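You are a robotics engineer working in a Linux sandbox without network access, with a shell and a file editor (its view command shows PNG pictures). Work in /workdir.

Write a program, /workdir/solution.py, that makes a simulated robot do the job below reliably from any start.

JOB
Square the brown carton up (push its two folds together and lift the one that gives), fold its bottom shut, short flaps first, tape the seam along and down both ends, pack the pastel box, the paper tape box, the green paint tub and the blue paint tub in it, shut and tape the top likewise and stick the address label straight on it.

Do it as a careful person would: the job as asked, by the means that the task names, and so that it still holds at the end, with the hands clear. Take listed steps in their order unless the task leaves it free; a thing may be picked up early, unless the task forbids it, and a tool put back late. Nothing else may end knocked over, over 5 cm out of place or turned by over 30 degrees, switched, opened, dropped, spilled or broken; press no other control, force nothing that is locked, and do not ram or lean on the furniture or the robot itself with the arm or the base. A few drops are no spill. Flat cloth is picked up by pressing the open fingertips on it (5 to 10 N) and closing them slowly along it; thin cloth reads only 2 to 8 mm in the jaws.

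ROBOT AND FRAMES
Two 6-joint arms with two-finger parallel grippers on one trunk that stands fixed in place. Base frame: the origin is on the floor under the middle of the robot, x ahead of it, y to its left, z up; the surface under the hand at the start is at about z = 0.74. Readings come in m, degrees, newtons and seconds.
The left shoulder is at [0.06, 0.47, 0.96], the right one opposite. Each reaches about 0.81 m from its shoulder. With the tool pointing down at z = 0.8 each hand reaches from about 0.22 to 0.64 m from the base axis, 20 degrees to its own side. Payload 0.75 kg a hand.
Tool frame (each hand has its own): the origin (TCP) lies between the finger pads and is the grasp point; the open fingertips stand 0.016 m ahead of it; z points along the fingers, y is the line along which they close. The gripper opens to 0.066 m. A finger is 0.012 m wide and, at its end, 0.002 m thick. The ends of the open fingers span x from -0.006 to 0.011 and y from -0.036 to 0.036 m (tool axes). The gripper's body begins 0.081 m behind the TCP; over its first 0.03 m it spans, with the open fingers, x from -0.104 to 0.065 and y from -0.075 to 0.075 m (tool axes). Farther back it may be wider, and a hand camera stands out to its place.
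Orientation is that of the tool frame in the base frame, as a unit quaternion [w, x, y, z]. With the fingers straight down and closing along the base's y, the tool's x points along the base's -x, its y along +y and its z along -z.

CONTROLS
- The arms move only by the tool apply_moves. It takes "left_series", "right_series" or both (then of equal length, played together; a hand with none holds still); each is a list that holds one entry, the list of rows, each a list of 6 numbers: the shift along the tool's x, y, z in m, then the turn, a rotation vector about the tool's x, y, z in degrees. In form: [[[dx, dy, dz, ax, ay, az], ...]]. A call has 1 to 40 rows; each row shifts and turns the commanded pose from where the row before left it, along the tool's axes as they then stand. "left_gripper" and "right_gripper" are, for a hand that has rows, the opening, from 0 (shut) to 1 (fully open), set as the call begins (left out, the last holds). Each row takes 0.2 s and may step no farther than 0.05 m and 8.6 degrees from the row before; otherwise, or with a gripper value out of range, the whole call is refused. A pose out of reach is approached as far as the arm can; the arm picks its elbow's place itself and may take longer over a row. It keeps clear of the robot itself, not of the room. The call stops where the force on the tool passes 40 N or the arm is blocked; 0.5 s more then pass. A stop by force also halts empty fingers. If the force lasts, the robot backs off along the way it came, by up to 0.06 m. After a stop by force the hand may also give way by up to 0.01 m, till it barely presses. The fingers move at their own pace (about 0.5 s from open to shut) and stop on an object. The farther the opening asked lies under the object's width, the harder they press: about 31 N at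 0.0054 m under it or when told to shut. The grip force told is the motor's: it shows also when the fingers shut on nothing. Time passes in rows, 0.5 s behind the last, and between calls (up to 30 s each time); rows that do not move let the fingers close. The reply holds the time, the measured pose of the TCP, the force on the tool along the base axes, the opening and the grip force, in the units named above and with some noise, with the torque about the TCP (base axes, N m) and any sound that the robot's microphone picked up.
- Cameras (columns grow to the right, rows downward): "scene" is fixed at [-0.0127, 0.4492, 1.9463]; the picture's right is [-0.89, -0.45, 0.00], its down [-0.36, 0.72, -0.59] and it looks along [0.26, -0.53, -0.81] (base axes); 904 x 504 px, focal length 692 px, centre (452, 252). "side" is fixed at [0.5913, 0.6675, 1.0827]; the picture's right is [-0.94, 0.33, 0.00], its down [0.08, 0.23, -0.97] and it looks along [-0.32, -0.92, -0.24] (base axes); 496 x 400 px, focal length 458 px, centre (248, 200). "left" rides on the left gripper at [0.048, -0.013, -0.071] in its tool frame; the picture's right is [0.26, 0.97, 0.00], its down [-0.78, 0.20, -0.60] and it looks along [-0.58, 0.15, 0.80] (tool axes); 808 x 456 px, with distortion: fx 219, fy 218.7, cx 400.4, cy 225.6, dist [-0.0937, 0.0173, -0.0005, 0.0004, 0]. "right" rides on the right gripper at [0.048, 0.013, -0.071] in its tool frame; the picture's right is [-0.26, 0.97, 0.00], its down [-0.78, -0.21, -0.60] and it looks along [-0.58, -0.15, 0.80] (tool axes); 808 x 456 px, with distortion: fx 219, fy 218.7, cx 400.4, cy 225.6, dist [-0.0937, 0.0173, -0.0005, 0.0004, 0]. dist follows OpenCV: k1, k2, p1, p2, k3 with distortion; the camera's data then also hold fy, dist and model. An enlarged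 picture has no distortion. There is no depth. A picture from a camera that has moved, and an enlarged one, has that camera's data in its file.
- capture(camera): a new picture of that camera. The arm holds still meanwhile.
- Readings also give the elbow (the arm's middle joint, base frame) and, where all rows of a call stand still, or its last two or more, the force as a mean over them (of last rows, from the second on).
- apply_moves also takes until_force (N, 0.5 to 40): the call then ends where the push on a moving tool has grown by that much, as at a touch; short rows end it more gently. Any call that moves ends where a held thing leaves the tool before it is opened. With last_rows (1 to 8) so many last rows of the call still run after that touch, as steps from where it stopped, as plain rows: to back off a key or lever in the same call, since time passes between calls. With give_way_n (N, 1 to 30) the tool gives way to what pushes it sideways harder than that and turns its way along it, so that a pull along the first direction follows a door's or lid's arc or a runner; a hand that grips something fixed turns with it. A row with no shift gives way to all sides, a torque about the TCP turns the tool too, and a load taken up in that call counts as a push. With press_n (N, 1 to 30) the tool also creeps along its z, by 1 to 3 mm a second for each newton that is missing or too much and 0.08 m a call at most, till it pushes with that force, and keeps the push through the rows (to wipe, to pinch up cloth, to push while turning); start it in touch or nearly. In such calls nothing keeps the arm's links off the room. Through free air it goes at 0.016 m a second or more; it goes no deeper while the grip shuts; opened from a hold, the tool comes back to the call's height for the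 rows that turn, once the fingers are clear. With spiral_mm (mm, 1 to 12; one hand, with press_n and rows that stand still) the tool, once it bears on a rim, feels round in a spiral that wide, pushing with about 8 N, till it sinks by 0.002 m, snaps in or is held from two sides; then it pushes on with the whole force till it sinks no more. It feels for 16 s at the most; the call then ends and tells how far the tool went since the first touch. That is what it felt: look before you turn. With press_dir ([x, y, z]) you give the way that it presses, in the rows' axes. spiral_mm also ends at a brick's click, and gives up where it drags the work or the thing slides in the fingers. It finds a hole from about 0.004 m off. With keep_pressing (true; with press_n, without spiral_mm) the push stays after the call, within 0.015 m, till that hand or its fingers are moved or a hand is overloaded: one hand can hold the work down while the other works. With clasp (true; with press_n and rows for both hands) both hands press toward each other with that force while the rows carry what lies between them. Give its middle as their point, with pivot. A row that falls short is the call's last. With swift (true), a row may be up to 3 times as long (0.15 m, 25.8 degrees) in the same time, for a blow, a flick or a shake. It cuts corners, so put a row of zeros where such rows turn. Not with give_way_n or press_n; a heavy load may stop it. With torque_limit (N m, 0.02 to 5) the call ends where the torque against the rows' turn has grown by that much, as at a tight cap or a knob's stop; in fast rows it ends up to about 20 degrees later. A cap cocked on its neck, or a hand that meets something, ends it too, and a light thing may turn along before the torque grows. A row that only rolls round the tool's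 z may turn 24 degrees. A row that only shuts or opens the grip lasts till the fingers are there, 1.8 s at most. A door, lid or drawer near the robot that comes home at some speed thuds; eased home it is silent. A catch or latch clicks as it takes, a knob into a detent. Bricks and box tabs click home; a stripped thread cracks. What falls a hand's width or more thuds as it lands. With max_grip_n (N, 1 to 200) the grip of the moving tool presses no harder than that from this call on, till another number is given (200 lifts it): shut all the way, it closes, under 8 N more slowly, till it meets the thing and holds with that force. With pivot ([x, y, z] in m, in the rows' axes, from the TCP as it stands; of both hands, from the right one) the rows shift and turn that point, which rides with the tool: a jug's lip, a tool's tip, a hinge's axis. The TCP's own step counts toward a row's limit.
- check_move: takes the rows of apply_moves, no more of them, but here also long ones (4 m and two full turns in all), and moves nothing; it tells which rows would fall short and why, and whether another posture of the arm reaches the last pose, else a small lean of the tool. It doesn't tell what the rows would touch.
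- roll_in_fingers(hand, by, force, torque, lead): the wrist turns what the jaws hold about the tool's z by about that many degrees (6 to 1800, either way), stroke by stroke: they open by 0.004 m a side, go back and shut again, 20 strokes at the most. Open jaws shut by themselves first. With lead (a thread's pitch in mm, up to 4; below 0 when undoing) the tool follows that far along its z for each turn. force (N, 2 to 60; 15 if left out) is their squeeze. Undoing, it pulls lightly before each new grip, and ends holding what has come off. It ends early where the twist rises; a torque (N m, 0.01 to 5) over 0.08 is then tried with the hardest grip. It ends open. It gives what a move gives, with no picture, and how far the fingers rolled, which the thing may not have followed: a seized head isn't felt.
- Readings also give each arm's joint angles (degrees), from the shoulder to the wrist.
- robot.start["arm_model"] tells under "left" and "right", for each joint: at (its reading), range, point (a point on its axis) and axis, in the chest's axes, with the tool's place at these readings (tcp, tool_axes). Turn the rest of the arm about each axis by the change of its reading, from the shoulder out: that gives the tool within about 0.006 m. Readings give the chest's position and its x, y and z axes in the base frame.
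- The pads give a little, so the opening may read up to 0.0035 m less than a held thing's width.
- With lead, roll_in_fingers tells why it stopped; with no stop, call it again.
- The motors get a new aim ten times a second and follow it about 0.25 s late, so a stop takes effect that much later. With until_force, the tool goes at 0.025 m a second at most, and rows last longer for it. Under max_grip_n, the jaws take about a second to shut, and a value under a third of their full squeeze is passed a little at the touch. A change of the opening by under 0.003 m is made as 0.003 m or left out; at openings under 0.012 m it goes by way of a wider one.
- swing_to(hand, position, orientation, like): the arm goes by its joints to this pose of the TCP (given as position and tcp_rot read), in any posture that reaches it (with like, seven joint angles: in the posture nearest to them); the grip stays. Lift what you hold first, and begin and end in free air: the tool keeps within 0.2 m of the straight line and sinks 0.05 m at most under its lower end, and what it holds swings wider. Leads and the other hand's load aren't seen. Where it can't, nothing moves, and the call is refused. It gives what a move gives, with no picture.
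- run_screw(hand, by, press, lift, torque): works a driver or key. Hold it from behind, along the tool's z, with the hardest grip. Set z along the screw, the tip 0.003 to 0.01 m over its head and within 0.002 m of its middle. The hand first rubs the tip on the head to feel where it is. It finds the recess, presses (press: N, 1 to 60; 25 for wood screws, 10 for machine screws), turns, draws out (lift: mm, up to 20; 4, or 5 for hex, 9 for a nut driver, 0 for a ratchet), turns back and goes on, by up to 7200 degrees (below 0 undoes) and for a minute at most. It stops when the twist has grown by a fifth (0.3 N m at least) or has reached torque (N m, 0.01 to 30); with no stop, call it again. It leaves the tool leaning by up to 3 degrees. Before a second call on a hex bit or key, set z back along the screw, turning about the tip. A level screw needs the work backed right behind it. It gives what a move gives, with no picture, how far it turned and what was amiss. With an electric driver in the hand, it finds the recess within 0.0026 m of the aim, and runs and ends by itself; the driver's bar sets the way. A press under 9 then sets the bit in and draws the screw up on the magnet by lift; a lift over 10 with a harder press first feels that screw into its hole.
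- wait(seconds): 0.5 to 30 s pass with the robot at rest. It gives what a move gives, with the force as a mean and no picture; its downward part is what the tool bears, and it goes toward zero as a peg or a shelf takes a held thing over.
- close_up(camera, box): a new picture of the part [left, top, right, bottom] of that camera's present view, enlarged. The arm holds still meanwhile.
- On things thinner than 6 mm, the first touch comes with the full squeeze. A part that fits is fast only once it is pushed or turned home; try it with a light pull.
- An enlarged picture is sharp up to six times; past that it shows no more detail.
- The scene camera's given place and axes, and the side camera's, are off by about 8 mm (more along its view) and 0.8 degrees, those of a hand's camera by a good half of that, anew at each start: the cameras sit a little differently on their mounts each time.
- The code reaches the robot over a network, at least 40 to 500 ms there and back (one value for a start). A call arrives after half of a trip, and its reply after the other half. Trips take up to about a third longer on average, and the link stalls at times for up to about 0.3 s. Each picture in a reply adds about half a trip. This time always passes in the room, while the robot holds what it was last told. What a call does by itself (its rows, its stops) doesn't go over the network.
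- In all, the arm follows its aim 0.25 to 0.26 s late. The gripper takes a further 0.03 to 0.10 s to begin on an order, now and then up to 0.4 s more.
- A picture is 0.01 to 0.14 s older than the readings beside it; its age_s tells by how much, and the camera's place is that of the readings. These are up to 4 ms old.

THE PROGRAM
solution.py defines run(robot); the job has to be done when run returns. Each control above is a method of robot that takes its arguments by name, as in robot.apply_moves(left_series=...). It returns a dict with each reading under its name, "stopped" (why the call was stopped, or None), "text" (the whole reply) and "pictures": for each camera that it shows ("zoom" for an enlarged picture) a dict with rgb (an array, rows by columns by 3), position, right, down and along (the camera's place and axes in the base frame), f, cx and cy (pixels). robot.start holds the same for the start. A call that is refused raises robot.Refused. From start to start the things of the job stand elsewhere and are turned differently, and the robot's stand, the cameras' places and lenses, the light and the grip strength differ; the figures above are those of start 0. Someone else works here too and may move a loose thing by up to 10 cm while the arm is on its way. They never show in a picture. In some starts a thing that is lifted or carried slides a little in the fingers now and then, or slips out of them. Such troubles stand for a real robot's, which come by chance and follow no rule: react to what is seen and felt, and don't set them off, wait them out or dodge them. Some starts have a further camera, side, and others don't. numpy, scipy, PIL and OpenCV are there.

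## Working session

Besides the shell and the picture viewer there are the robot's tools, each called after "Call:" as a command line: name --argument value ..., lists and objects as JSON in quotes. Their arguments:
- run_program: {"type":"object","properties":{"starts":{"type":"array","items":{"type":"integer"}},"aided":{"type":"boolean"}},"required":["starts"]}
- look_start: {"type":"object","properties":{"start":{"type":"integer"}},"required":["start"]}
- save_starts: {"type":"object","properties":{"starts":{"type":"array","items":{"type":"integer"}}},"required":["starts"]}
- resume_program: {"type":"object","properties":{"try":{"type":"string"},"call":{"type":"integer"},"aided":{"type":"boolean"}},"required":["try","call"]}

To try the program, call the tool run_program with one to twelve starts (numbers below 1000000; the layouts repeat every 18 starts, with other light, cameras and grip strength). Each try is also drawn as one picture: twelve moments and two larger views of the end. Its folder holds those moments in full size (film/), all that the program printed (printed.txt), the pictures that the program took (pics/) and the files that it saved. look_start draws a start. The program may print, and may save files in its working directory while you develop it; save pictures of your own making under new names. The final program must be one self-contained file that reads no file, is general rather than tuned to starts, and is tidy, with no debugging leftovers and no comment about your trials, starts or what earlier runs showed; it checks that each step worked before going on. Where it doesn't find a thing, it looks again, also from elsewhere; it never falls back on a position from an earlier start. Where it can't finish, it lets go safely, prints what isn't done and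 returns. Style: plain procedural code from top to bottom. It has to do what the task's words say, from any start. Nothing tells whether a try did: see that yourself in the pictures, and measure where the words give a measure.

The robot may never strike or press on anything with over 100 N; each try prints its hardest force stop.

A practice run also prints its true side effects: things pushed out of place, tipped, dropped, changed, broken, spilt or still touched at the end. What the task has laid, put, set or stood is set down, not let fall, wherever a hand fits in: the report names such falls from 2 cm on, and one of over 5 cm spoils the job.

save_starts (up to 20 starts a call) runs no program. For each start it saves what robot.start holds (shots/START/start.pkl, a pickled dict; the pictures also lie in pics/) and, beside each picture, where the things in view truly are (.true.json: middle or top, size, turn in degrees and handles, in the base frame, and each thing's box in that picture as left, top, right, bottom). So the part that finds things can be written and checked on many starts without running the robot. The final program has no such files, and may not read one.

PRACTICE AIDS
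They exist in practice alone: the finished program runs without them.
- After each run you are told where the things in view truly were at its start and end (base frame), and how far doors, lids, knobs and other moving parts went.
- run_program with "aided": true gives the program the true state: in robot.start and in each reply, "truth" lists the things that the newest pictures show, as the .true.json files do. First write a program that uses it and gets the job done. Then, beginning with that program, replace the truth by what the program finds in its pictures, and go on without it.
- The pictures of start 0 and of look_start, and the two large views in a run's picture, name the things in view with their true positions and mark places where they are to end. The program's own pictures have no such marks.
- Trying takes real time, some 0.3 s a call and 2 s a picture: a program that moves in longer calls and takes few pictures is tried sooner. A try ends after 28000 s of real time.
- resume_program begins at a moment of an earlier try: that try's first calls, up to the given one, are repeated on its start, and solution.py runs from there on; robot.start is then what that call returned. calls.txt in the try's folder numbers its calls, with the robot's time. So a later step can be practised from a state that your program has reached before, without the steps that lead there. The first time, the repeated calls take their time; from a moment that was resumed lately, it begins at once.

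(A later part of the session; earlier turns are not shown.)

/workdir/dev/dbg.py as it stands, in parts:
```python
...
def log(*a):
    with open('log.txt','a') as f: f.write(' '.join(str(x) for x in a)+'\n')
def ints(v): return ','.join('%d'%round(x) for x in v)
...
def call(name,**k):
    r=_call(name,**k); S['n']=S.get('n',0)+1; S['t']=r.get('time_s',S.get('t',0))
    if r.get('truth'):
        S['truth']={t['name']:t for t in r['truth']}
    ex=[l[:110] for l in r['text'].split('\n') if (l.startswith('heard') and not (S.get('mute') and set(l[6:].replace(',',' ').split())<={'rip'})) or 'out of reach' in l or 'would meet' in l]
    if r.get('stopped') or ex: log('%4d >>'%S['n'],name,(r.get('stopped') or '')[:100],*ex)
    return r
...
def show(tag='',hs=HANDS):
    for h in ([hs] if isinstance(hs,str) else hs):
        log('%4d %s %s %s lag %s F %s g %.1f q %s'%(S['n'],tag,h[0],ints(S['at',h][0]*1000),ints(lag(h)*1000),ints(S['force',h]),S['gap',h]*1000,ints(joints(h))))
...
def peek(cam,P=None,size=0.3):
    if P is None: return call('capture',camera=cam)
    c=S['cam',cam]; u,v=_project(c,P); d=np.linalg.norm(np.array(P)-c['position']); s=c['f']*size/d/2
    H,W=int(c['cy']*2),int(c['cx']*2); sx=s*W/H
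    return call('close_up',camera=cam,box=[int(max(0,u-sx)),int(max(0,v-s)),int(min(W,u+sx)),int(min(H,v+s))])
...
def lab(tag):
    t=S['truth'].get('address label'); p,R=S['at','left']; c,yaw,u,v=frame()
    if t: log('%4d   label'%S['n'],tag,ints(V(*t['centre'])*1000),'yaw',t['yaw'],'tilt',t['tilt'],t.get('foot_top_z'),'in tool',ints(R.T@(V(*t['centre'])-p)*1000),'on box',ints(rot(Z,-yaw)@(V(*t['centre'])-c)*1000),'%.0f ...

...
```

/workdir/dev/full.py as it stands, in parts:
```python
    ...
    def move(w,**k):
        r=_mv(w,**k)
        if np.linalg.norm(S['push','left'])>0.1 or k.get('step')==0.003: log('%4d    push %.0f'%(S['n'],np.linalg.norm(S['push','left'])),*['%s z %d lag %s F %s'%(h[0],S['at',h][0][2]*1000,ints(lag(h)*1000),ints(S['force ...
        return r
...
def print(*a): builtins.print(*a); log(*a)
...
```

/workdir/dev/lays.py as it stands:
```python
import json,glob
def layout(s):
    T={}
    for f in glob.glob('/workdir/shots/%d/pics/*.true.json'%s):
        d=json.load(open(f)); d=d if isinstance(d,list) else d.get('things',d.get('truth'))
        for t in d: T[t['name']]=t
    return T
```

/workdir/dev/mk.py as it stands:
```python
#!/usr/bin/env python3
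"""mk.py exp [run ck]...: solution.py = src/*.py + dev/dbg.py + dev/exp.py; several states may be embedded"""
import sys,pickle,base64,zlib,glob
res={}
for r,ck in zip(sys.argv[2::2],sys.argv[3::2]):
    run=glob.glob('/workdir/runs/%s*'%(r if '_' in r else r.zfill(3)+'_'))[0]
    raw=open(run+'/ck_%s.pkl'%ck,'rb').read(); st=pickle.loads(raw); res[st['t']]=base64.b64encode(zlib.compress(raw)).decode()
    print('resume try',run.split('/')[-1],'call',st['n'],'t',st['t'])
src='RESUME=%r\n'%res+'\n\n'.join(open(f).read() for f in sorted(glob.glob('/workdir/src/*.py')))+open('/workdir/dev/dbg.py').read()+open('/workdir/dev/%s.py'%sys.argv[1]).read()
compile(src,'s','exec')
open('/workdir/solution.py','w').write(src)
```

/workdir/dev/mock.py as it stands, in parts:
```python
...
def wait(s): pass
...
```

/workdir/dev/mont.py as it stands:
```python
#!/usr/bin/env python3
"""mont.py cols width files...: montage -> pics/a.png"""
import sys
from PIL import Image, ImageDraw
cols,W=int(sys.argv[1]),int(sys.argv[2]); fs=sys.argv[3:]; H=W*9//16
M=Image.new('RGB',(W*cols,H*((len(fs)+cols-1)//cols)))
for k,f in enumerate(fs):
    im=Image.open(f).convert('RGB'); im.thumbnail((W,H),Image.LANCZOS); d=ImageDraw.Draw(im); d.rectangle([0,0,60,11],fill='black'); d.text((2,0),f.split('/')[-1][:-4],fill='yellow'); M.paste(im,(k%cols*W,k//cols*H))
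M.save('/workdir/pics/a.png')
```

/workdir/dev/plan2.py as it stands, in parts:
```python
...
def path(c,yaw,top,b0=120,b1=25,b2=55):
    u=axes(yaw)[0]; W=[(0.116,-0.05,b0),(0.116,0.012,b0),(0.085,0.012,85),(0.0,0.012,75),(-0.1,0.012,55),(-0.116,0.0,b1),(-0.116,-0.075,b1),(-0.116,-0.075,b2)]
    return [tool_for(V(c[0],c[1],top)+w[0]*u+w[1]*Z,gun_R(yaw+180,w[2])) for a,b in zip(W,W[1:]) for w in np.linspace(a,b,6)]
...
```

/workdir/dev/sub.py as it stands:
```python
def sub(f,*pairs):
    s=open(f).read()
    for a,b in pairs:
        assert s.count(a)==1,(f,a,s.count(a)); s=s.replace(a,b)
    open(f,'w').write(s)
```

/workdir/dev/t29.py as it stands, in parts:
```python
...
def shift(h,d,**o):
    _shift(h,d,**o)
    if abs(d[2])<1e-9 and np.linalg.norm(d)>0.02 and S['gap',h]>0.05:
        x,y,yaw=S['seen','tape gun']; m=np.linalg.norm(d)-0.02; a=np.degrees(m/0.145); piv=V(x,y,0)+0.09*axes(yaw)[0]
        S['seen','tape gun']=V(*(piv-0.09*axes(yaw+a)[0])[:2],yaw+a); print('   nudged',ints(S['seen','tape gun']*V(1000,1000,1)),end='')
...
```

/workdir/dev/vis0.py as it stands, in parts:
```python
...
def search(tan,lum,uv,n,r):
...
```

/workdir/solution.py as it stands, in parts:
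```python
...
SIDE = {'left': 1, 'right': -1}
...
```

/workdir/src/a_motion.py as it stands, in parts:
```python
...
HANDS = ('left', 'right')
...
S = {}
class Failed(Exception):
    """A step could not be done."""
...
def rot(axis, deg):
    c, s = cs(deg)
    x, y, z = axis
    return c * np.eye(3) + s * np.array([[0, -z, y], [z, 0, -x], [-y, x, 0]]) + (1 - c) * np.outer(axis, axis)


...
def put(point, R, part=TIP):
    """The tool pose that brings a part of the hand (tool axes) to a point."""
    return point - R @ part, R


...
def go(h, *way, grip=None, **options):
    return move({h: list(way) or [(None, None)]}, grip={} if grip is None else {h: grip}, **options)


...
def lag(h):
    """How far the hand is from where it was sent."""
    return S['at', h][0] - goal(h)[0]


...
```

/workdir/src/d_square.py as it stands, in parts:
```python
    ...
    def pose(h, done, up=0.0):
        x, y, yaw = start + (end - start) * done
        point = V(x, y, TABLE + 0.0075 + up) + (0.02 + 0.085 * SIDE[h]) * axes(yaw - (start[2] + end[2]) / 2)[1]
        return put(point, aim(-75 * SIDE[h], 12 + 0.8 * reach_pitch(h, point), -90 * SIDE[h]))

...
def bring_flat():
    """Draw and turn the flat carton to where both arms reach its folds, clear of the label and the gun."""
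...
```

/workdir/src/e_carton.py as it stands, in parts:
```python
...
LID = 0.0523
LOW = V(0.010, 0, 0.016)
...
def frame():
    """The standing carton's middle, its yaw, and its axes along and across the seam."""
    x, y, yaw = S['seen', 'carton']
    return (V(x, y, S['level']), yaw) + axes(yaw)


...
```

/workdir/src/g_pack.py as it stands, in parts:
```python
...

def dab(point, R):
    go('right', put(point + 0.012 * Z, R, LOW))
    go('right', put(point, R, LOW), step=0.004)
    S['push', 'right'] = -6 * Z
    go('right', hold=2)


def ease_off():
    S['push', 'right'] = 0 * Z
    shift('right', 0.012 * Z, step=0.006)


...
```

View /workdir/pics/a.png

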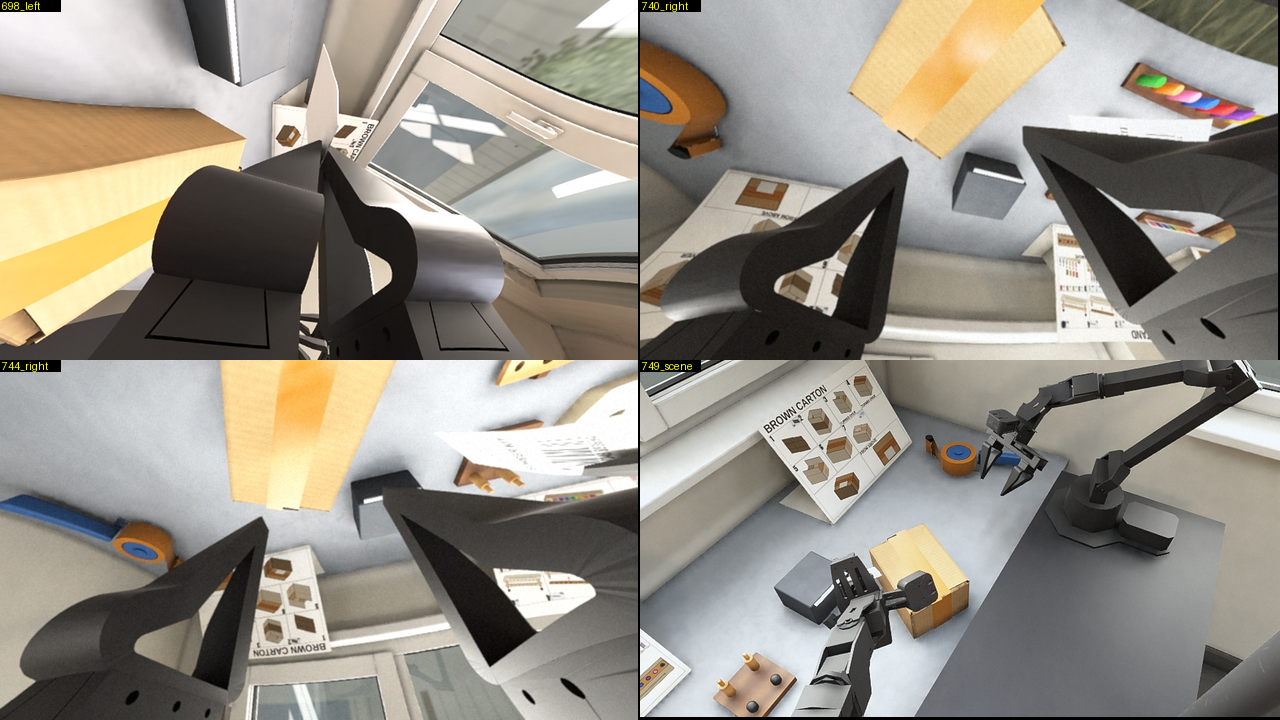

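```bash
cd /workdir && cp src/g_pack.py /tmp/g_new.py && cp /tmp/g.py src/g_pack.py && cat > dev/lb1.py <<'E'
exec_full=None
E
cat dev/full.py > dev/lb1.py; cat >> dev/lb1.py <<'E'
_dab=dab
def dab(point,R):
    _dab(point,R); show('dab'); peek('scene',frame()[0]+LID*Z,0.18); lab('dab'); log('   tip on box',ints(rot(Z,-frame()[1])@(S['at','right'][0]+S['at','right'][1]@LOW-frame()[0]-LID*Z)*1000))
_eo=ease_off
def ease_off():
    _eo(); call('capture',camera='scene'); lab('eased')
_ll=lay_label
def lay_label(*a):
    _ll(*a); call('capture',camera='scene'); lab('laid'); raise Failed('enough')
E
python3 dev/mk.py lb1 095_start36 11; cp /tmp/g_new.py src/g_pack.py; cat src/d_square.py; for r in 36 38 71; do sed -n '/== 2/,/== 3/p' runs/095_start$r/log.txt | cut -c1-170 | head -40; done
```

```text
resume try 095_start36 call 629 t 1714.9
# ------------------------------------------------------ squaring the carton

def both(pose, *args):
    return {h: pose(h, *args) for h in HANDS}


def look_round(middle, attempt, hands=HANDS):
    """Pictures of the carton from both sides and from the scene camera."""
    for h in hands:
        rise(h, middle[2] + 0.16)
    views = {h: aim(-(65 + 12 * attempt) * SIDE[h], 38) for h in hands}
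    for h, R in views.items():
        swing(h, drawn_in(h, middle - R @ V(-0.05, 0, 0.27 + 0.01 * attempt), R), grip=OPEN)
    return [picture(name) for name in hands + ('scene',)]


def find_lying(shears):
    """The middle of the wall that the carton lies on, its yaw and how far the carton stands open."""
    for attempt in range(4):
        at = S['seen', 'flat carton']
        pics = look_round(V(*at[:2], TABLE + 0.05) + 0.04 * axes(at[2])[0], attempt)
        flat = spot_flat(pics, at[2] + np.arange(-45, 46, 5))
        starts = [(*(flat if shear < 10 else at), shear) for shear in shears]
        if attempt:
            tube = match(pics, 'carton', TABLE + 0.07, at[:2] - 0.13, at[:2] + 0.13, at[2] + np.arange(70, 111, 10), 0.006)[1]
            starts += [(*at, 2), (*flat, 20), (*tube[:2], tube[2] - 90, 85), (*tube[:2], at[2], 55)]
        fits = [fit(pics, lambda x: lying(*x), start, [0.01, 0.02, 5, 15], 'tan', (25, 15, 8, 4, 3)) for start in starts]
        (x, y, yaw, shear), share = max(fits, key=lambda found: found[1])
        if share > 0.5 - 0.04 * attempt:
            S['seen', 'flat carton'] = V(x, y, yaw)
            return V(x, y, TABLE), yaw, shear
    raise Failed('the carton was not made out')


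def turn_flat(start, end):
    """Press on the flat carton with both hands and take its middle from one place (x, y, yaw) to another."""
    def pose(h, done, up=0.0):
        x, y, yaw = start + (end - start) * done
        point = V(x, y, TABLE + 0.0075 + up) + (0.02 + 0.085 * SIDE[h]) * axes(yaw - (start[2] + end[2]) / 2)[1]
        return put(point, aim(-75 * SIDE[h], 12 + 0.8 * reach_pitch(h, point), -90 * SIDE[h]))

    for h in HANDS:
        swing(h, drawn_in(h, *pose(h, 0, 0.12)), grip=0)
    move(both(pose, 0, 0.012))
    settle(*HANDS)
    move(both(pose, 0), step=0.005)
    S['push', 'left'] = S['push', 'right'] = -8 * Z
    move(both(pose, 0))
    move({h: [pose(h, done) for done in np.linspace(0, 1, 6)] for h in HANDS}, step=0.008)
    S['push', 'left'] = S['push', 'right'] = 0 * Z
    move(both(pose, 1, 0.04), step=0.01)


def bring_flat():
    """Draw and turn the flat carton to where both arms reach its folds, clear of the label and the gun."""
    label, gun = S['seen', 'address label'], S['seen', 'tape gun']
    y = min(-0.2, label[1] - 0.27) if label[0] < 0.5 else -0.2
    target = V(0.32, max(y, gun[1] + 0.28), -90)
    for attempt in range(9):
        c, yaw, shear = find_lying([2])
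        start = V(*(c + 0.07 * axes(yaw)[0])[:2], wrap(yaw + 90) - 90)
        far, turn = np.linalg.norm(target[:2] - start[:2]), target[2] - start[2]
        if far < 0.02 and abs(turn) < 4 or attempt == 8 or shear > 10:
            return c, yaw
        end = target + 0.02 * X * (abs(turn) > 45)
        if far > 0.035:
            end[2] = start[2] + np.clip(turn, -25, 25)
            rest('left')
            slide('right', (V(*start[:2], TABLE + 0.0075), aim(start[2] - end[2])), (V(*end[:2], TABLE + 0.0075), aim(0)), 8, OPEN)
        else:
            end[2] = start[2] + np.clip(turn + 2 * np.sign(turn), -47, 47)
            turn_flat(start, end)
        S['seen', 'flat carton'] = end - 0.07 * axes(end[2])[0]


def at_fold(h, c, yaw, shear, out=0.0, up=0.0):
    """The edge of the shut fingertips in the crease of a fold. Past square the carton rises on its left."""
    (u, v), tilt = axes(yaw), np.clip(0.7 * (shear - 90), 0, 30)
    if h == 'left':
        (co, si), length, R = cs(180 - tilt), 0.2, aim(yaw, 40 + 1.5 * tilt, -90)
    else:
        (co, si), length, R = cs(shear - tilt), 0.14, aim(yaw + 180, 30 + 0.3 * shear, 90)
    fold = c - 0.01 * v + (0.1 + length * co - SIDE[h] * out) * u + (0.0036 + length * si - 0.0005 * SIDE[h] + up) * Z
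    return put(fold, R, TIP + 0.002 * Y * np.sign(R[2, 1]))


def push_folds(c, yaw, shear, attempt):
    """Push the two folds together and lift the right one, on past square, since the card springs back."""
    u = axes(yaw)[0]
    up = {'left': (0, 0, 0.001, -0.001)[attempt % 4], 'right': (0, 0.0015, 0, -0.0015)[attempt % 4]}
    pose = lambda h, angle, out=0.0, above=0.0: at_fold(h, c, yaw, angle, out, above + up[h])
    arc = lambda angles: {h: [pose(h, angle) for angle in angles] for h in HANDS}
    for h in HANDS:
        swing(h, pose(h, shear, 0.025, 0.08), grip=0)
    move(both(pose, shear, 0.015, 0.008), max_grip_n=200)
    move(both(pose, shear, 0.008), step=0.004)
    settle(*HANDS, within=0.0008)
    move(both(pose, shear, -0.001), step=0.003)
    opened = True
    if shear < 12:
        blocked = {h: 0 * Z for h in HANDS}
        for force, angle in ((5, 2), (9, 2), (14, 2), (14, 7), (10, 14), (6, 25), (3, 35), (0, 42)):
            for share in (1 + 0.1 * attempt, 0.7):
                for h in HANDS:
                    S['push', h] = share * force * SIDE[h] * u
                if not move({h: (pose(h, angle)[0] + force / 14 * blocked[h], pose(h, angle)[1]) for h in HANDS}, step=0.004, hold=1):
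                    break
            if force == 9:
                blocked = {h: max(lag(h)[2], 0) * Z + SIDE[h] * min((lag('left') - lag('right')) @ u / 2, 0) * u for h in HANDS}
        opened = (lag('right') - lag('left')) @ u < 0.008
        shear = 42
    if opened:
        move(arc(np.r_[np.arange(shear + 5, 90, 8), 95, 103, 111, 119, 126, 133]), step=0.008)
        wait(45)
        move(arc([126, 119, 111, 103, 96, 90, 82]), step=0.008)
    else:
        move(arc([33, 25, 14, 2]), step=0.005)
    away = lambda h, out, up: (goal(h)[0] - out * SIDE[h] * u + up * Z, None)
    move({h: [away(h, 0.03, 0.005), away(h, 0.06, 0.08)] for h in HANDS}, step=0.012)


def square_up():
    c, yaw = bring_flat()
    shear = 2
    for attempt in range(6):
        push_folds(c, yaw, shear, attempt)
        c, yaw, shear = S['tube'] = find_lying([80, 2, 20, 50])
        if shear > 70:
            return
    raise Failed('the carton did not stay square')
== 2 square the carton up
 122   match flat carton 0.56 360,-282,-91 err -8,0,-1
 122   fit 0.85 362,-285 -90.8 2.1
 122 find_lying -> [[0.362, -0.285, 0.74], -90.82, 2.056]
 137   fit 0.77 320,-138 -89.1 2.1
 137 find_lying -> [[0.32, -0.138, 0.74], -89.123, 2.096]
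 144    push 0 l z 754 lag 2,1,0 F 2,-1,0 r z 762 lag 2,1,1 F -2,0,-1
 145    push 5 l z 754 lag -1,0,0 F -1,9,0 r z 763 lag 1,3,2 F -1,-6,-2
 146    push 9 l z 754 lag -1,0,0 F 0,13,1 r z 763 lag 1,3,2 F 1,-10,-2
 147 >> apply_moves stopped in row 4 (left hand): the force on the tool passed its limit at 40 N (the readings are from 
 150    push 14 l z 757 lag -15,-11,4 F -3,5,-3 r z 768 lag -5,12,3 F -1,0,-1
 151    push 10 l z 761 lag -9,-12,7 F 4,-6,-4 r z 765 lag -2,10,2 F 8,0,-3
 152    push 14 l z 761 lag -15,-14,7 F 2,-1,-3 r z 778 lag -6,13,3 F -2,1,-1
 153    push 10 l z 761 lag -12,-12,7 F 3,-4,-3 r z 792 lag -5,10,2 F 0,-1,-3
 154    push 6 l z 760 lag -8,-9,6 F 3,-5,-3 r z 817 lag -1,5,2 F 2,-1,0
 155    push 3 l z 758 lag -4,-5,5 F 2,-4,-2 r z 835 lag -1,3,0 F 3,-2,-1
       B pushed 323,-207,746 yaw -90 tilt 0 lw 2.0 | B l0 r? f0 b? | T l0 r? f0 b?
 167   fit 0.37 317,-144 -90.2 81.1
 167   fit 0.67 317,-140 -90.2 1.5
 167   fit 0.68 317,-140 -90.2 1.5
 167   fit 0.37 317,-144 -90.2 81.1
 167 find_lying -> [[0.317, -0.14, 0.74], -90.22, 1.526]
 176    push 0 l z 754 lag 1,1,1 F -3,4,-1 r z 762 lag 0,-1,0 F 2,-1,-3
 177    push 5 l z 758 lag -5,-4,4 F 0,1,-1 r z 765 lag -1,4,2 F 3,-1,-2
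 178    push 10 l z 759 lag -11,-8,5 F -2,5,-1 r z 765 lag -3,8,2 F 0,-1,-1
 179    push 15 l z 771 lag -16,-15,12 F -5,7,1 r z 769 lag -6,14,4 F -2,0,0
 180    push 15 l z 772 lag -15,-16,13 F -5,7,0 r z 781 lag -7,15,3 F 4,0,-2
 181    push 11 l z 768 lag -11,-14,10 F 0,-2,-2 r z 795 lag -5,10,2 F 5,-1,-2
 182    push 7 l z 762 lag -6,-9,7 F 2,-4,-2 r z 819 lag -3,5,2 F -5,1,1
 183    push 3 l z 760 lag -3,-6,5 F 2,-4,-2 r z 838 lag -2,3,1 F 1,1,-1
       B pushed 321,-218,746 yaw -86 tilt 0 lw 2.0 | B l0 r? f0 b? | T l0 r? f0 b?
 195   match flat carton 0.57 306,-156,-85 err -10,-7,1
 195   fit 0.23 315,-153 -87.9 81.7
 195   fit 0.58 310,-152 -86.2 1.4
 195   fit 0.59 310,-152 -86.2 1.4
 195   fit 0.24 315,-153 -88.0 81.5
 195 find_lying -> [[0.31, -0.152, 0.74], -86.174, 1.438]
 204    push 0 l z 754 lag 0,1,0 F 1,-2,-1 r z 761 lag 1,0,1 F 3,0,0
 205    push 6 l z 755 lag -1,-1,0 F 3,4,0 r z 763 lag -3,2,2 F 2,-6,-1
 206    push 11 l z 754 lag -3,-1,0 F -2,14,0 r z 763 lag -3,3,1 F 1,-13,0
== 2 square the carton up
 184   fit 0.91 466,-117 -88.8 1.7
 184 find_lying -> [[0.466, -0.117, 0.74], -88.77, 1.723]
 200   fit 0.64 323,-127 -90.3 2.7
 200 find_lying -> [[0.323, -0.127, 0.74], -90.252, 2.695]
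 209    push 0 l z 755 lag 0,0,1 F 2,-1,0 r z 761 lag -1,-1,0 F -1,-1,-2
 210    push 5 l z 754 lag -3,-1,0 F -2,5,0 r z 762 lag -2,0,1 F -1,-2,-2
 211    push 9 l z 755 lag -4,-2,1 F 4,7,0 r z 762 lag -2,0,1 F -6,-9,1
 212    push 14 l z 754 lag -7,-1,-1 F -1,18,0 r z 764 lag -2,2,2 F 2,-17,-2
 213    push 14 l z 754 lag -7,-1,-1 F -1,1,-1 r z 774 lag -3,2,0 F 3,2,-2
 214    push 10 l z 754 lag -4,1,0 F 3,-6,0 r z 790 lag -1,-3,0 F 3,0,-1
 215    push 6 l z 754 lag -3,2,0 F 2,-10,0 r z 813 lag 0,-5,-1 F -2,1,-2
 216    push 3 l z 754 lag -2,4,0 F -2,-5,2 r z 834 lag 2,-8,-1 F 2,1,1
       B pushed 370,-128,746 yaw -80 tilt 0 lw 2.0 | B l0 r? f0 b0 | T l0 r? f0 b?
 226   fit 0.09 331,-91 -100.8 74.6
 226   fit 0.74 354,-58 -79.5 1.9
 226   fit 0.75 354,-58 -79.5 2.0
 226   fit 0.14 362,-153 -86.8 48.1
 226 find_lying -> [[0.354, -0.058, 0.74], -79.487, 1.957]
 230 >> apply_moves stopped in row 4 (left hand): the force on the tool passed its limit at 42 N (the readings are from 
 238    push 0 l z 755 lag 1,1,1 F -1,1,-1 r z 762 lag 0,-1,-1 F 5,1,-4
 239    push 6 l z 756 lag 0,-1,2 F 4,3,-2 r z 763 lag -1,1,0 F 2,-7,0
 240    push 10 l z 756 lag 0,-1,2 F 0,12,2 r z 763 lag -1,1,0 F 9,-13,0
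 241    push 15 l z 756 lag -1,-1,1 F -4,23,4 r z 764 lag -4,1,1 F 3,-22,1
 242    push 15 l z 756 lag -1,-1,0 F -5,24,4 r z 777 lag -4,2,2 F 1,-20,3
 243    push 11 l z 756 lag 0,-2,1 F 0,14,1 r z 793 lag -3,1,1 F -4,-17,3
 244    push 7 l z 755 lag -1,-1,0 F -1,7,0 r z 817 lag -1,1,1 F 3,-9,0
 245    push 3 l z 754 lag -1,-1,0 F 1,5,-1 r z 838 lag 0,1,1 F 3,-4,0
       B pushed 357,-64,814 yaw -80 tilt 0 lw 89.8 | B l0 r0 f? b0 | T l0 r0 f? b0
 257   match flat carton 0.31 390,0,-124 err 33,64,-44
 257   fit 0.64 354,-63 -79.2 89.7
 257   fit 0.06 397,-2 -121.4 8.5
 257   fit 0.37 359,-59 -79.4 58.0
 257   fit 0.37 359,-59 -79.3 58.1
 257 find_lying -> [[0.354, -0.063, 0.74], -79.202, 89.665]
       B  357,-64,814 yaw -80 tilt 0 lw 89.8 | B l0 r0 f? b0 | T l0 r0 f? b0
MARK 3 257 t 596
== 3 stand it bottom up
== 2 square the carton up
 143   fit 0.91 390,-183 -87.7 2.0
 143 find_lying -> [[0.39, -0.183, 0.74], -87.66, 2.04]
 160   fit 0.82 326,-131 -90.0 2.2
 160 find_lying -> [[0.326, -0.131, 0.74], -89.995, 2.157]
 169    push 0 l z 753 lag 1,1,0 F 5,-4,-2 r z 761 lag 1,0,0 F 3,0,0
 170    push 5 l z 752 lag -2,1,-1 F 2,4,0 r z 762 lag -1,2,0 F 4,-5,-1
 171    push 9 l z 752 lag -2,1,-1 F -3,14,0 r z 762 lag -2,2,0 F 1,-11,-2
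 172    push 14 l z 753 lag -3,0,-1 F 1,18,0 r z 763 lag -2,2,1 F 0,-20,1
 173 >> apply_moves stopped in row 4 (left hand): the force on the tool passed its limit at 40 N (the readings are from 
 176    push 14 l z 758 lag -13,-13,6 F -2,4,-3 r z 775 lag -5,12,3 F 5,-1,-3
 177    push 10 l z 761 lag -9,-13,7 F 4,-7,-5 r z 776 lag -5,10,2 F 1,0,-3
 178    push 10 l z 761 lag -9,-13,7 F 4,-5,-5 r z 792 lag -6,10,2 F 4,-1,-2
 179    push 6 l z 759 lag -6,-9,6 F 4,-5,-3 r z 816 lag -4,6,2 F 0,0,-2
 180    push 3 l z 759 lag -2,-6,5 F 1,-1,-2 r z 836 lag -3,3,1 F -4,0,-2
       B pushed 328,-200,746 yaw -90 tilt 0 lw 2.0 | B l0 r? f0 b0 | T l0 r? f0 b?
 192   fit 0.46 329,-133 -90.6 66.1
 192   fit 0.84 329,-131 -90.5 2.2
 192   fit 0.83 329,-131 -90.5 2.2
 192   fit 0.47 329,-133 -90.6 66.0
 192 find_lying -> [[0.329, -0.131, 0.74], -90.548, 2.2]
 201    push 0 l z 754 lag 0,1,1 F 3,-1,-1 r z 764 lag -1,-1,1 F -2,0,0
 202    push 6 l z 753 lag -3,0,-1 F -2,8,0 r z 763 lag -1,2,0 F 4,-7,-1
 203    push 10 l z 753 lag -3,0,0 F 1,13,1 r z 763 lag -1,2,0 F 3,-13,-4
 204    push 15 l z 753 lag -3,0,0 F -1,23,2 r z 763 lag -2,2,0 F 2,-21,-3
 205    push 15 l z 753 lag -3,0,-1 F 0,22,2 r z 777 lag -2,2,2 F 0,-21,-2
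 206    push 11 l z 752 lag -3,0,-1 F 0,16,1 r z 793 lag -2,1,2 F 1,-19,0
 207    push 7 l z 752 lag -1,2,-1 F 2,10,1 r z 817 lag 0,-3,2 F 0,-16,3
 208    push 3 l z 752 lag -1,2,-1 F 0,7,0 r z 839 lag 1,-1,2 F -1,-6,1
       B pushed 326,-134,814 yaw -90 tilt 0 lw 88.0 | B l0 r? f? b0 | T l0 r0 f? b0
 220   match flat carton 0.33 324,-108,-86 err -2,24,4
 220   fit 0.81 327,-134 -89.6 88.4
 220   fit 0.31 331,-132 -88.7 -22.1
 220   fit 0.81 327,-134 -89.5 88.4
 220   fit 0.80 327,-134 -89.6 88.4
 220 find_lying -> [[0.327, -0.134, 0.74], -89.568, 88.369]
       B  326,-134,814 yaw -90 tilt 0 lw 88.0 | B l0 r0 f? b0 | T l0 r0 f? b0
MARK 3 220 t 586
== 3 stand it bottom up
```

Call:
resume_program --try "095_start36" --call 629 --aided true

```text
start 36: the program ran to its end; ended at 1842 s after 74 calls; force stops 1, the hardest at 40 N; side effects: kit label is still touched; picture: runs/096_start36/film.png
truly, at the start (base frame, m): brown carton middle [0.368, -0.282, 0.742], turned -90.0 degrees; pastel box middle [0.387, -0.045, 0.75], turned 12.0 degrees; brown carton inside top [0.324, -0.281, 0.813], turned -90.0 degrees; paper tape box middle [0.386, 0.098, 0.755], turned -176.0 degrees; green paint tub middle [0.268, -0.007, 0.76], turned -143.0 degrees; blue paint tub middle [0.279, 0.07, 0.76], turned 83.0 degrees; address label middle [0.504, 0.0, 0.815], turned -91.0 degrees; brown carton back top flap middle [0.454, -0.422, 0.751], turned to 0.0 degrees (shut 90.0, open 0.0); green brush pen cap middle [0.267, 0.19, 0.768], turned -90.0 degrees; brown carton back wall middle [0.368, -0.422, 0.751], turned to 178.0 degrees (shut 90.0, open 0.0); label feeder middle [0.542, -0.001, 0.777], turned -91.0 degrees; orange brush pen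 cap middle [0.267, 0.23, 0.768], turned -90.0 degrees; pillar knob middle [0.472, 0.2, 0.765], turned -90.0 degrees; blue tape gun middle [0.467, -0.6, 0.769], turned 19.0 degrees; brown carton back bottom flap middle [0.282, -0.421, 0.751], turned to 0.0 degrees (shut 90.0, open 0.0); brown carton front top flap middle [0.455, -0.282, 0.742], turned to 0.0 degrees (shut 90.0, open 0.0)
truly, at the end (base frame, m): brown carton middle [0.312, -0.193, 0.793], turned 151.0 degrees; pastel box middle [0.403, -0.143, 0.757], turned 62.0 degrees; brown carton inside top [0.347, -0.13, 0.748], turned 151.0 degrees; paper tape box middle [0.348, -0.114, 0.759], turned 62.0 degrees; green paint tub middle [0.359, -0.094, 0.794], turned 164.0 degrees; blue paint tub middle [0.338, -0.134, 0.794], turned 25.0 degrees; address label middle [0.294, 0.331, 1.002], turned -21.0 degrees; red brush pen cap middle [0.267, 0.35, 0.768], turned -90.0 degrees; blue brush pen cap middle [0.267, 0.31, 0.768], turned -90.0 degrees; brown carton front top flap middle [0.329, -0.162, 0.843], turned to 90.3 degrees (shut 90.0, open 0.0); pink brush pen cap middle [0.267, 0.27, 0.768], turned -90.0 degrees; pen deck middle [0.357, 0.31, 0.756], turned -90.0 degrees; brown carton left top flap middle [0.401, -0.162, 0.835], turned to 97.2 degrees (shut 90.0, open 0.0); cap board middle [0.267, 0.31, 0.751], turned -90.0 degrees; orange brush pen cap middle [0.267, 0.23, 0.768], turned -90.0 degrees; deck rest middle [0.357, 0.31, 0.746], turned -90.0 degrees
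truly, parts that move: brown carton back top flap turns from 90 (shut) to 0 (open) degrees: 0 at the start, -80.1 to 90.6 on the way, 90.5 at the end; brown carton back wall turns from 90 (shut) to 0 (open) degrees: 178 at the start, 47.9 to 178 on the way, 92.8 at the end; brown carton back bottom flap turns from 90 (shut) to 0 (open) degrees: 0 at the start, 0 to 90.6 on the way, 90 at the end; brown carton front top flap turns from 90 (shut) to 0 (open) degrees: 0 at the start, -80.5 to 90.5 on the way, 90.3 at the end; brown carton left top flap turns from 90 (shut) to 0 (open) degrees: 0 at the start, 0 to 165.4 on the way, 97.2 at the end; brown carton left wall turns from 90 (shut) to 0 (open) degrees: 2 at the start, 2 to 132.1 on the way, 87.2 at the end; brown carton left bottom flap turns from 90 (shut) to 0 (open) degrees: 0 at the start, 0 to 163.1 on the way, 89.7 at the end; brown carton front bottom flap turns from 90 (shut) to 0 (open) degrees: 0 at the start, -0.5 to 90.5 on the way, 90 at the end
Stopped, as enough. Not done: stick the label on.
```

```bash
cd /workdir; sed -n '/== 11/,$p' runs/096_start36/log.txt | cut -c1-170; rm -f pics/a.png; python3 dev/mont.py 3 450 $(ls runs/096_start36/pics/*_zoom.png | head -6)
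```

```text
== 11 stick the label on
 645   label off 421,2,947 yaw -91.0 tilt 30 [0.925, 0.969] in tool 16,-4,46 on box 6,157,155 29 gap 0.40 lag 0,1,-2
 648   fit 0.66 339,-132 -29.8 93.9 86.1 79.6
 648 see_carton 95 90 -> [86.087, 79.551]
 661 dab l 345,-93,882 lag -1,1,0 F 0,-2,-1 g 0.4 q 68,37,89,-94,15,26
 661 dab r 407,-126,862 lag 0,-1,-1 F 1,1,1 g 0.0 q 38,28,92,21,53,-32
 662   label dab 384,-111,863 yaw -119.0 tilt 31 [0.844, 0.882] in tool 17,9,42 on box 29,41,71 1 gap 0.40 lag -1,1,0
   tip on box 53,33,-1
 664   label eased 385,-112,863 yaw -119.0 tilt 23 [0.844, 0.882] in tool 17,10,44 on box 30,40,71 1 gap 0.40 lag -1,1,0
 667 dab l 345,-93,882 lag -1,1,0 F 0,-1,0 g 0.4 q 68,36,89,-94,15,26
 667 dab r 396,-120,862 lag 0,-1,0 F 1,1,2 g 0.0 q 40,27,93,21,51,-31
 668   label dab 384,-111,863 yaw -119.0 tilt 36 [0.844, 0.882] in tool 17,8,43 on box 29,41,71 1 gap 0.40 lag -1,1,0
   tip on box 41,33,0
 673   label eased 352,24,944 yaw -127.0 tilt 67 [0.901, 0.987] in tool 15,-18,41 on box -66,142,152 -7 gap 8.30 lag 0,3,-2
 676 dab l 329,34,984 lag 0,2,-1 F 1,-1,0 g 8.3 q 62,6,115,-77,10,5
 676 dab r 383,-113,860 lag -1,-1,-3 F 7,6,3 g 0.0 q 41,26,95,21,50,-29
 677   label dab 352,24,945 yaw -127.0 tilt 66 [0.902, 0.988] in tool 15,-18,40 on box -66,142,153 -7 gap 8.30 lag 0,2,-1
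   tip on box 25,33,-3
 679   label eased 352,24,945 yaw -127.0 tilt 66 [0.902, 0.988] in tool 15,-18,40 on box -66,142,153 -7 gap 8.30 lag 0,2,-1
 682 dab l 329,34,985 lag 0,2,-1 F 1,-1,0 g 8.3 q 62,6,115,-77,10,5
 682 dab r 370,-105,861 lag 0,0,-1 F 5,5,2 g 0.0 q 43,25,96,21,50,-28
 683   label dab 352,24,945 yaw -127.0 tilt 66 [0.903, 0.988] in tool 16,-18,40 on box -66,142,153 -7 gap 8.30 lag 0,2,-1
   tip on box 10,33,-1
 685   label eased 352,24,946 yaw -127.0 tilt 66 [0.903, 0.988] in tool 15,-18,40 on box -66,142,154 -7 gap 8.30 lag 0,2,-1
 688 dab l 329,34,985 lag 0,2,-1 F 1,-1,0 g 8.3 q 62,6,115,-77,10,5
 688 dab r 359,-99,862 lag 1,-2,-1 F 0,0,2 g 0.0 q 45,25,97,20,48,-26
 689   label dab 352,24,946 yaw -127.0 tilt 66 [0.903, 0.988] in tool 15,-18,40 on box -66,142,154 -7 gap 8.30 lag 0,2,-1
   tip on box -3,33,-1
 691   label eased 352,24,946 yaw -127.0 tilt 66 [0.903, 0.988] in tool 15,-18,40 on box -66,142,154 -7 gap 8.30 lag 0,2,0
 694 dab l 329,34,985 lag 0,2,0 F 1,-1,0 g 8.3 q 62,6,115,-77,10,5
 694 dab r 347,-92,860 lag 0,-1,-2 F 0,0,1 g 0.0 q 47,24,98,20,48,-24
 695   label dab 352,24,946 yaw -127.0 tilt 66 [0.904, 0.989] in tool 15,-18,40 on box -66,142,154 -7 gap 8.30 lag 0,2,0
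   tip on box -16,33,-2
 697   label eased 352,24,946 yaw -128.0 tilt 66 [0.904, 0.989] in tool 15,-18,40 on box -66,142,154 -8 gap 8.30 lag 0,2,0
 700   label laid 352,24,946 yaw -128.0 tilt 66 [0.904, 0.989] in tool 16,-18,40 on box -66,142,154 -8 gap 8.30 lag 0,2,0
Stopped, as enough. Not done: stick the label on.
 703   label end 293,331,1002 yaw -21.0 tilt 94 [0.952, 1.052] in tool -5,-31,47 on box -270,379,210 -81 gap 65.90 lag -1,2,-1
       T pastel box 403,-143,757 yaw 62.0 tilt 0 [0.747, 0.767]
       T paper tape box 348,-114,759 yaw 62.0 tilt 0 [0.743, 0.774]
       T green paint tub 359,-94,794 yaw 164.0 tilt 0 [0.773, 0.814]
       T blue paint tub 338,-134,794 yaw 25.0 tilt 0 [0.773, 0.815]
END call 703 t 1842
```

View /workdir/pics/a.png

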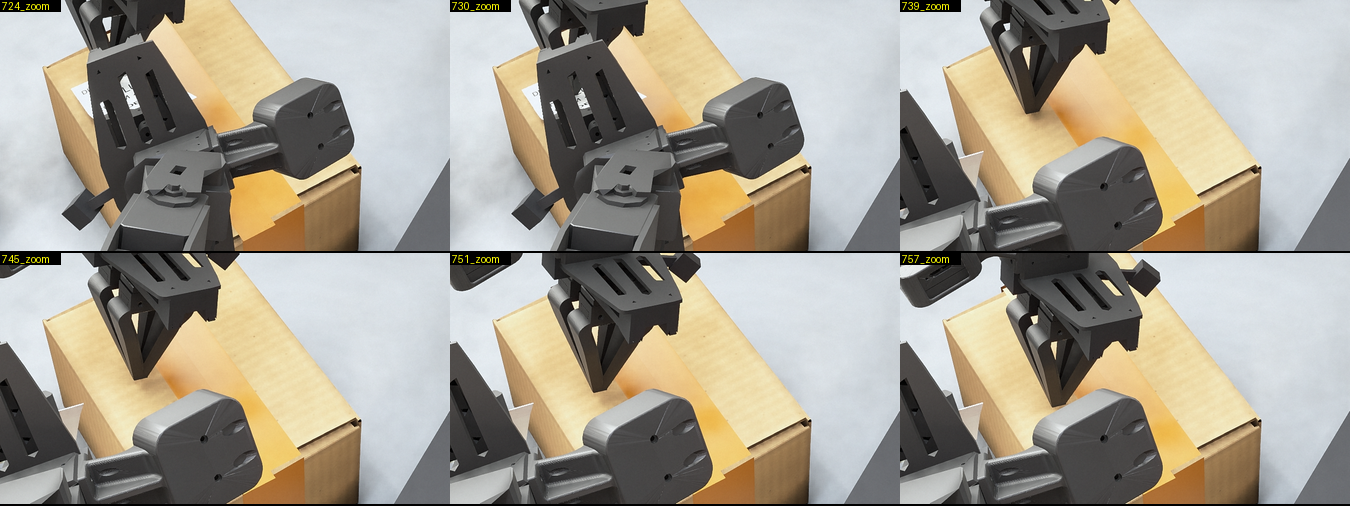

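```bash
cd /workdir && python3 - <<'E'
import sys; sys.path.insert(0,'dev')
from sub import sub
sub('src/g_pack.py',("""def dab(point, R):
    go('right', put(point + 0.012 * Z, R, LOW))
    go('right', put(point, R, LOW), step=0.004)
    S['push', 'right'] = -6 * Z
    go('right', hold=2)
""","""def dab(point, R):
    \"\"\"Press a fingertip on the lid. The push comes with a last short move, or the joints' friction would swallow it.\"\"\"
    go('right', put(point + 0.012 * Z, R, LOW))
    go('right', put(point + 0.001 * Z, R, LOW), step=0.004)
    S['push', 'right'] = -7 * Z
    go('right', put(point - 0.003 * Z, R, LOW), step=0.002, hold=1)
"""),("shift('right', 0.012 * Z, step=0.006)","shift('right', 0.015 * Z, step=0.008)"))
sub('src/d_square.py',("""    opened = True
    if shear < 12:
        blocked = {h: 0 * Z for h in HANDS}
        for force, angle in ((5, 2), (9, 2), (14, 2), (14, 7), (10, 14), (6, 25), (3, 35), (0, 42)):
            for share in (1 + 0.1 * attempt, 0.7):
                for h in HANDS:
                    S['push', h] = share * force * SIDE[h] * u
                if not move({h: (pose(h, angle)[0] + force / 14 * blocked[h], pose(h, angle)[1]) for h in HANDS}, step=0.004, hold=1):
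                    break
            if force == 9:
                blocked = {h: max(lag(h)[2], 0) * Z + SIDE[h] * min((lag('left') - lag('right')) @ u / 2, 0) * u for h in HANDS}
        opened = (lag('right') - lag('left')) @ u < 0.008
        shear = 42
    if opened:
""","""    slipped = False
    if shear < 12:
        blocked = {h: 0 * Z for h in HANDS}
        for force, shear in ((5, 2), (9, 2), (14, 2), (14, 7), (10, 14), (6, 25), (3, 35), (0, 42)):
            for h in HANDS:
                S['push', h] = (1, 1.1, 0.9)[attempt % 3] * force * SIDE[h] * u
            stopped = move({h: (pose(h, shear)[0] + force / 14 * blocked[h], pose(h, shear)[1]) for h in HANDS}, step=0.004, hold=1)
            closer = (lag('right') - lag('left')) @ u
            slipped = stopped or closer < -0.016
            if slipped:
                break
            if force == 9:
                blocked = {h: max(lag(h)[2], 0) * Z - SIDE[h] * max(closer / 2, 0) * u for h in HANDS}
        S['push', 'left'] = S['push', 'right'] = 0 * Z
    if not slipped:
"""))
E
grep -h "push [0-9]* l z" runs/09[125]_*/log.txt | head -0; python3 - <<'E'
import re,glob
# closing distance per push step, with the outcome
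for f in sorted(glob.glob('/workdir/runs/09[125]_*/log.txt')):
    o=[]
    for l in open(f):
        m=re.search(r'push (\d+) l z (\d+) lag (\S+) F \S+ r z (\d+) lag (\S+)',l)
        if m:
            a=[int(x) for x in m[3].split(',')]; b=[int(x) for x in m[5].split(',')]; o.append('%d/%d'%(a[1]-b[1],a[2]))
        elif 'passed its limit' in l and o: o.append('STOP')
        elif 'B pushed' in l:
            print(f.split('/')[3][:12].ljust(12),' '.join(o),'->',re.search(r'lw (\S+)',l)[1]); o=[]
E
```

```text
091_start55   -> 2.0
091_start55   -> 86.2
091_start57   -> 2.0
091_start57   -> 89.4
091_start58   -> 89.8
091_start61   -> 83.6
091_start62   -> 86.2
091_start63   -> 83.4
091_start64   -> 78.7
091_start65   -> 81.8
091_start66   -> 83.8
091_start70   -> 2.0
091_start70   -> 89.3
091_start71   -> 79.8
092_start36  0/1 -2/0 -3/1 -4/0 -5/0 2/0 6/0 10/0 -> 2.0
092_start36  2/1 -10/2 -20/4 -33/11 -34/11 -24/6 -14/3 -9/3 -> 2.0
092_start36  1/0 -4/2 -4/2 -5/0 -6/0 -5/0 -5/1 -3/1 -> 90.1
092_start38  0/3 -3/4 -3/3 -4/0 -3/0 -4/0 -1/1 -1/1 -> 81.9
092_start39  1/2 -2/2 -3/2 -2/0 -4/-1 -3/0 -3/1 0/1 -> 83.2
092_start48  2/-1 -2/2 -2/2 -2/0 -2/0 -2/0 -1/2 2/1 -> 77.4
092_start57  3/1 -1/1 -2/1 -2/0 STOP STOP 1/-1 -1/2 -2/2 2/3 2/3 -> 85.1
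092_start58  0/1 -3/1 -3/1 -4/0 -5/0 -5/0 -1/1 2/1 -> 82.5
092_start61  -1/1 -3/0 -5/0 -5/1 -6/1 -5/0 STOP -1/0 -1/3 -1/2 -> 82.9
092_start69  3/1 -3/3 -2/2 -4/0 -4/0 -4/0 -1/1 1/1 -> 79.8
092_start70  2/2 0/2 -2/2 -3/1 -2/0 -2/1 -1/1 1/2 -> 85.5
092_start87  2/1 -2/1 -2/2 -2/0 -2/0 -3/0 -2/1 0/1 -> 80.2
095_start36  0/0 -3/0 -3/0 STOP -23/4 -22/7 -27/7 -22/7 -14/6 -8/5 -> 2.0
095_start36  2/1 -8/4 -16/5 -29/12 -31/13 -24/10 -14/7 -9/5 -> 2.0
095_start36  1/0 -3/0 -4/0 -5/0 -5/0 -5/0 -1/0 1/0 -> 87.3
095_start38  1/1 -1/0 -2/1 -3/-1 -3/-1 4/0 7/0 12/0 -> 2.0
095_start38  2/1 -2/2 -2/2 -2/1 -3/0 -3/1 -2/0 -2/0 -> 89.8
095_start44  1/0 -1/0 -2/0 -4/1 -4/0 -4/1 -3/1 1/0 -> 83.4
095_start48  1/0 -1/0 -1/0 -2/0 -2/0 -2/0 -1/0 1/0 -> 78.3
095_start55  0/1 -5/1 -5/1 -6/0 -7/0 -5/1 0/1 3/1 -> 80.6
095_start57  2/2 -2/3 -2/3 -2/0 -2/0 -3/1 -3/1 0/0 -> 82.2
095_start65  3/0 0/1 0/0 -2/0 -1/0 -2/0 1/1 3/0 -> 82.1
095_start66  2/0 -1/0 -1/0 -2/0 -2/0 -2/0 -2/0 -1/0 -> 77.3
095_start71  1/0 -1/-1 -1/-1 -2/-1 STOP -25/6 -23/7 -23/7 -15/6 -9/5 -> 2.0
095_start71  2/1 -2/-1 -2/0 -2/0 -2/-1 -1/-1 5/-1 3/-1 -> 88.0
095_start87  1/1 -3/3 -3/3 -3/1 -3/1 -4/1 -2/1 -1/1 -> 80.8
```

```bash
cd /workdir && python3 - <<'E'
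import sys; sys.path.insert(0,'dev')
from sub import sub
s=open('src/d_square.py').read()
a=s.index("    slipped = False\n"); b=s.index("    away = lambda h, out, up")
s=s[:a]+'''    gives, blocked = True, {h: 0 * Z for h in HANDS}
    if shear < 12:
        for force, shear in ((5, 2), (9, 2), (14, 2), (14, 7), (10, 14), (6, 25), (3, 35), (0, 42)):
            for h in HANDS:
                S['push', h] = (1, 1.1, 0.9)[attempt % 3] * force * SIDE[h] * u
            stopped = move({h: (pose(h, shear)[0] + force / 14 * blocked[h], pose(h, shear)[1]) for h in HANDS}, step=0.004, hold=1)
            apart = (lag('right') - lag('left')) @ u
            gives = not stopped and -0.013 < apart < 0.008
            if not gives:
                break
            if force == 9:
                blocked = {h: max(lag(h)[2], 0) * Z - SIDE[h] * max(apart / 2, 0) * u for h in HANDS}
    S['push', 'left'] = S['push', 'right'] = 0 * Z
    if gives:
        move(arc(np.r_[np.arange(shear + 5, 90, 8), 95, 103, 111, 119, 126, 133]), step=0.008)
        wait(45)
        move(arc([126, 119, 111, 103, 96, 90, 82]), step=0.008)
    elif shear > 10:
        move(arc(np.linspace(shear, 2, 5)[1:]), step=0.005)
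'''+s[b:]
open('src/d_square.py','w').write(s)
sub('src/d_square.py',("""    c, yaw = bring_flat()
    shear = 2
    for attempt in range(6):
        push_folds""","""    shear = 2
    for attempt in range(8):
        if shear < 10:
            c, yaw = bring_flat()
        push_folds"""))
E
sed -i 's/raise Failed(.enough.)/pass/' dev/lb1.py; python3 dev/t21.py | head -3; python3 dev/mk.py lb1 095_start36 11
```

```text
[  0.31  -0.12 -15.  ] [  0.342  -0.13  -27.   ]
push_folds     l str 443 lim q2 23 q5 22 jump 10 z 738 l11 10 l13 17 | r str 373 lim q3 35 q5 35 jump 7 z 745 gun -6
stand_up       l str 468 lim q2 19 q5 28 jump 10 z 755 kit 7 l11 11 | r str 301 lim q2 25 q5 60 jump 8 z 754 gun 0
resume try 095_start36 call 629 t 1714.9
```

Call:
resume_program --try "095_start36" --call 629 --aided true

```text
start 36: the program ran to its end; ended at 1847 s after 76 calls; force stops 0; side effects: none; picture: runs/097_start36/film.png
truly, at the start (base frame, m): brown carton middle [0.368, -0.282, 0.742], turned -90.0 degrees; pastel box middle [0.387, -0.045, 0.75], turned 12.0 degrees; brown carton inside top [0.324, -0.281, 0.813], turned -90.0 degrees; paper tape box middle [0.386, 0.098, 0.755], turned -176.0 degrees; green paint tub middle [0.268, -0.007, 0.76], turned -143.0 degrees; blue paint tub middle [0.279, 0.07, 0.76], turned 83.0 degrees; address label middle [0.504, 0.0, 0.815], turned -91.0 degrees; brown carton back top flap middle [0.454, -0.422, 0.751], turned to 0.0 degrees (shut 90.0, open 0.0); green brush pen cap middle [0.267, 0.19, 0.768], turned -90.0 degrees; brown carton back wall middle [0.368, -0.422, 0.751], turned to 178.0 degrees (shut 90.0, open 0.0); label feeder middle [0.542, -0.001, 0.777], turned -91.0 degrees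; orange brush pen cap middle [0.267, 0.23, 0.768], turned -90.0 degrees; pillar knob middle [0.472, 0.2, 0.765], turned -90.0 degrees; blue tape gun middle [0.467, -0.6, 0.769], turned 19.0 degrees; brown carton back bottom flap middle [0.282, -0.421, 0.751], turned to 0.0 degrees (shut 90.0, open 0.0); brown carton front top flap middle [0.455, -0.282, 0.742], turned to 0.0 degrees (shut 90.0, open 0.0)
truly, at the end (base frame, m): brown carton middle [0.312, -0.193, 0.792], turned 151.0 degrees; address label middle [0.361, -0.099, 0.845], turned -120.0 degrees; red brush pen cap middle [0.267, 0.35, 0.768], turned -90.0 degrees; blue brush pen cap middle [0.267, 0.31, 0.768], turned -90.0 degrees; brown carton front top flap middle [0.329, -0.162, 0.843], turned to 90.3 degrees (shut 90.0, open 0.0); pink brush pen cap middle [0.267, 0.27, 0.768], turned -90.0 degrees; pen deck middle [0.357, 0.31, 0.756], turned -90.0 degrees; brown carton left top flap middle [0.402, -0.162, 0.835], turned to 97.2 degrees (shut 90.0, open 0.0); cap board middle [0.267, 0.31, 0.751], turned -90.0 degrees; orange brush pen cap middle [0.267, 0.23, 0.768], turned -90.0 degrees; deck rest middle [0.357, 0.31, 0.746], turned -90.0 degrees; green brush pen cap middle [0.267, 0.19, 0.768], turned -90.0 degrees; brown carton back top flap middle [0.359, -0.095, 0.843], turned to 90.5 degrees (shut 90.0, open 0.0); brown carton left wall middle [0.433, -0.178, 0.792], turned to 87.2 degrees (shut 90.0, open 0.0); brown carton right top flap middle [0.287, -0.095, 0.834], turned to 97.7 degrees (shut 90.0, open 0.0); pillar knob middle [0.472, 0.26, 0.765], turned -90.0 degrees
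truly, parts that move: brown carton back top flap turns from 90 (shut) to 0 (open) degrees: 0 at the start, 0 to 90.5 on the way, 90.5 at the end; brown carton back wall turns from 90 (shut) to 0 (open) degrees: 178 at the start, 92.8 to 178 on the way, 92.8 at the end; brown carton back bottom flap turns from 90 (shut) to 0 (open) degrees: 0 at the start, 0 to 0 on the way, 0 at the end; brown carton front top flap turns from 90 (shut) to 0 (open) degrees: 0 at the start, 0 to 90.4 on the way, 90.3 at the end; brown carton right top flap turns from 90 (shut) to 0 (open) degrees: 97.7 at the start, 97.7 to 97.7 on the way, 97.7 at the end; brown carton right wall turns from 90 (shut) to 0 (open) degrees: 87.2 at the start, 87.2 to 87.2 on the way, 87.2 at the end; brown carton left top flap turns from 90 (shut) to 0 (open) degrees: 97.2 at the start, 97.2 to 97.2 on the way, 97.2 at the end; brown carton left wall turns from 90 (shut) to 0 (open) degrees: 87.2 at the start, 87.2 to 87.2 on the way, 87.2 at the end
```

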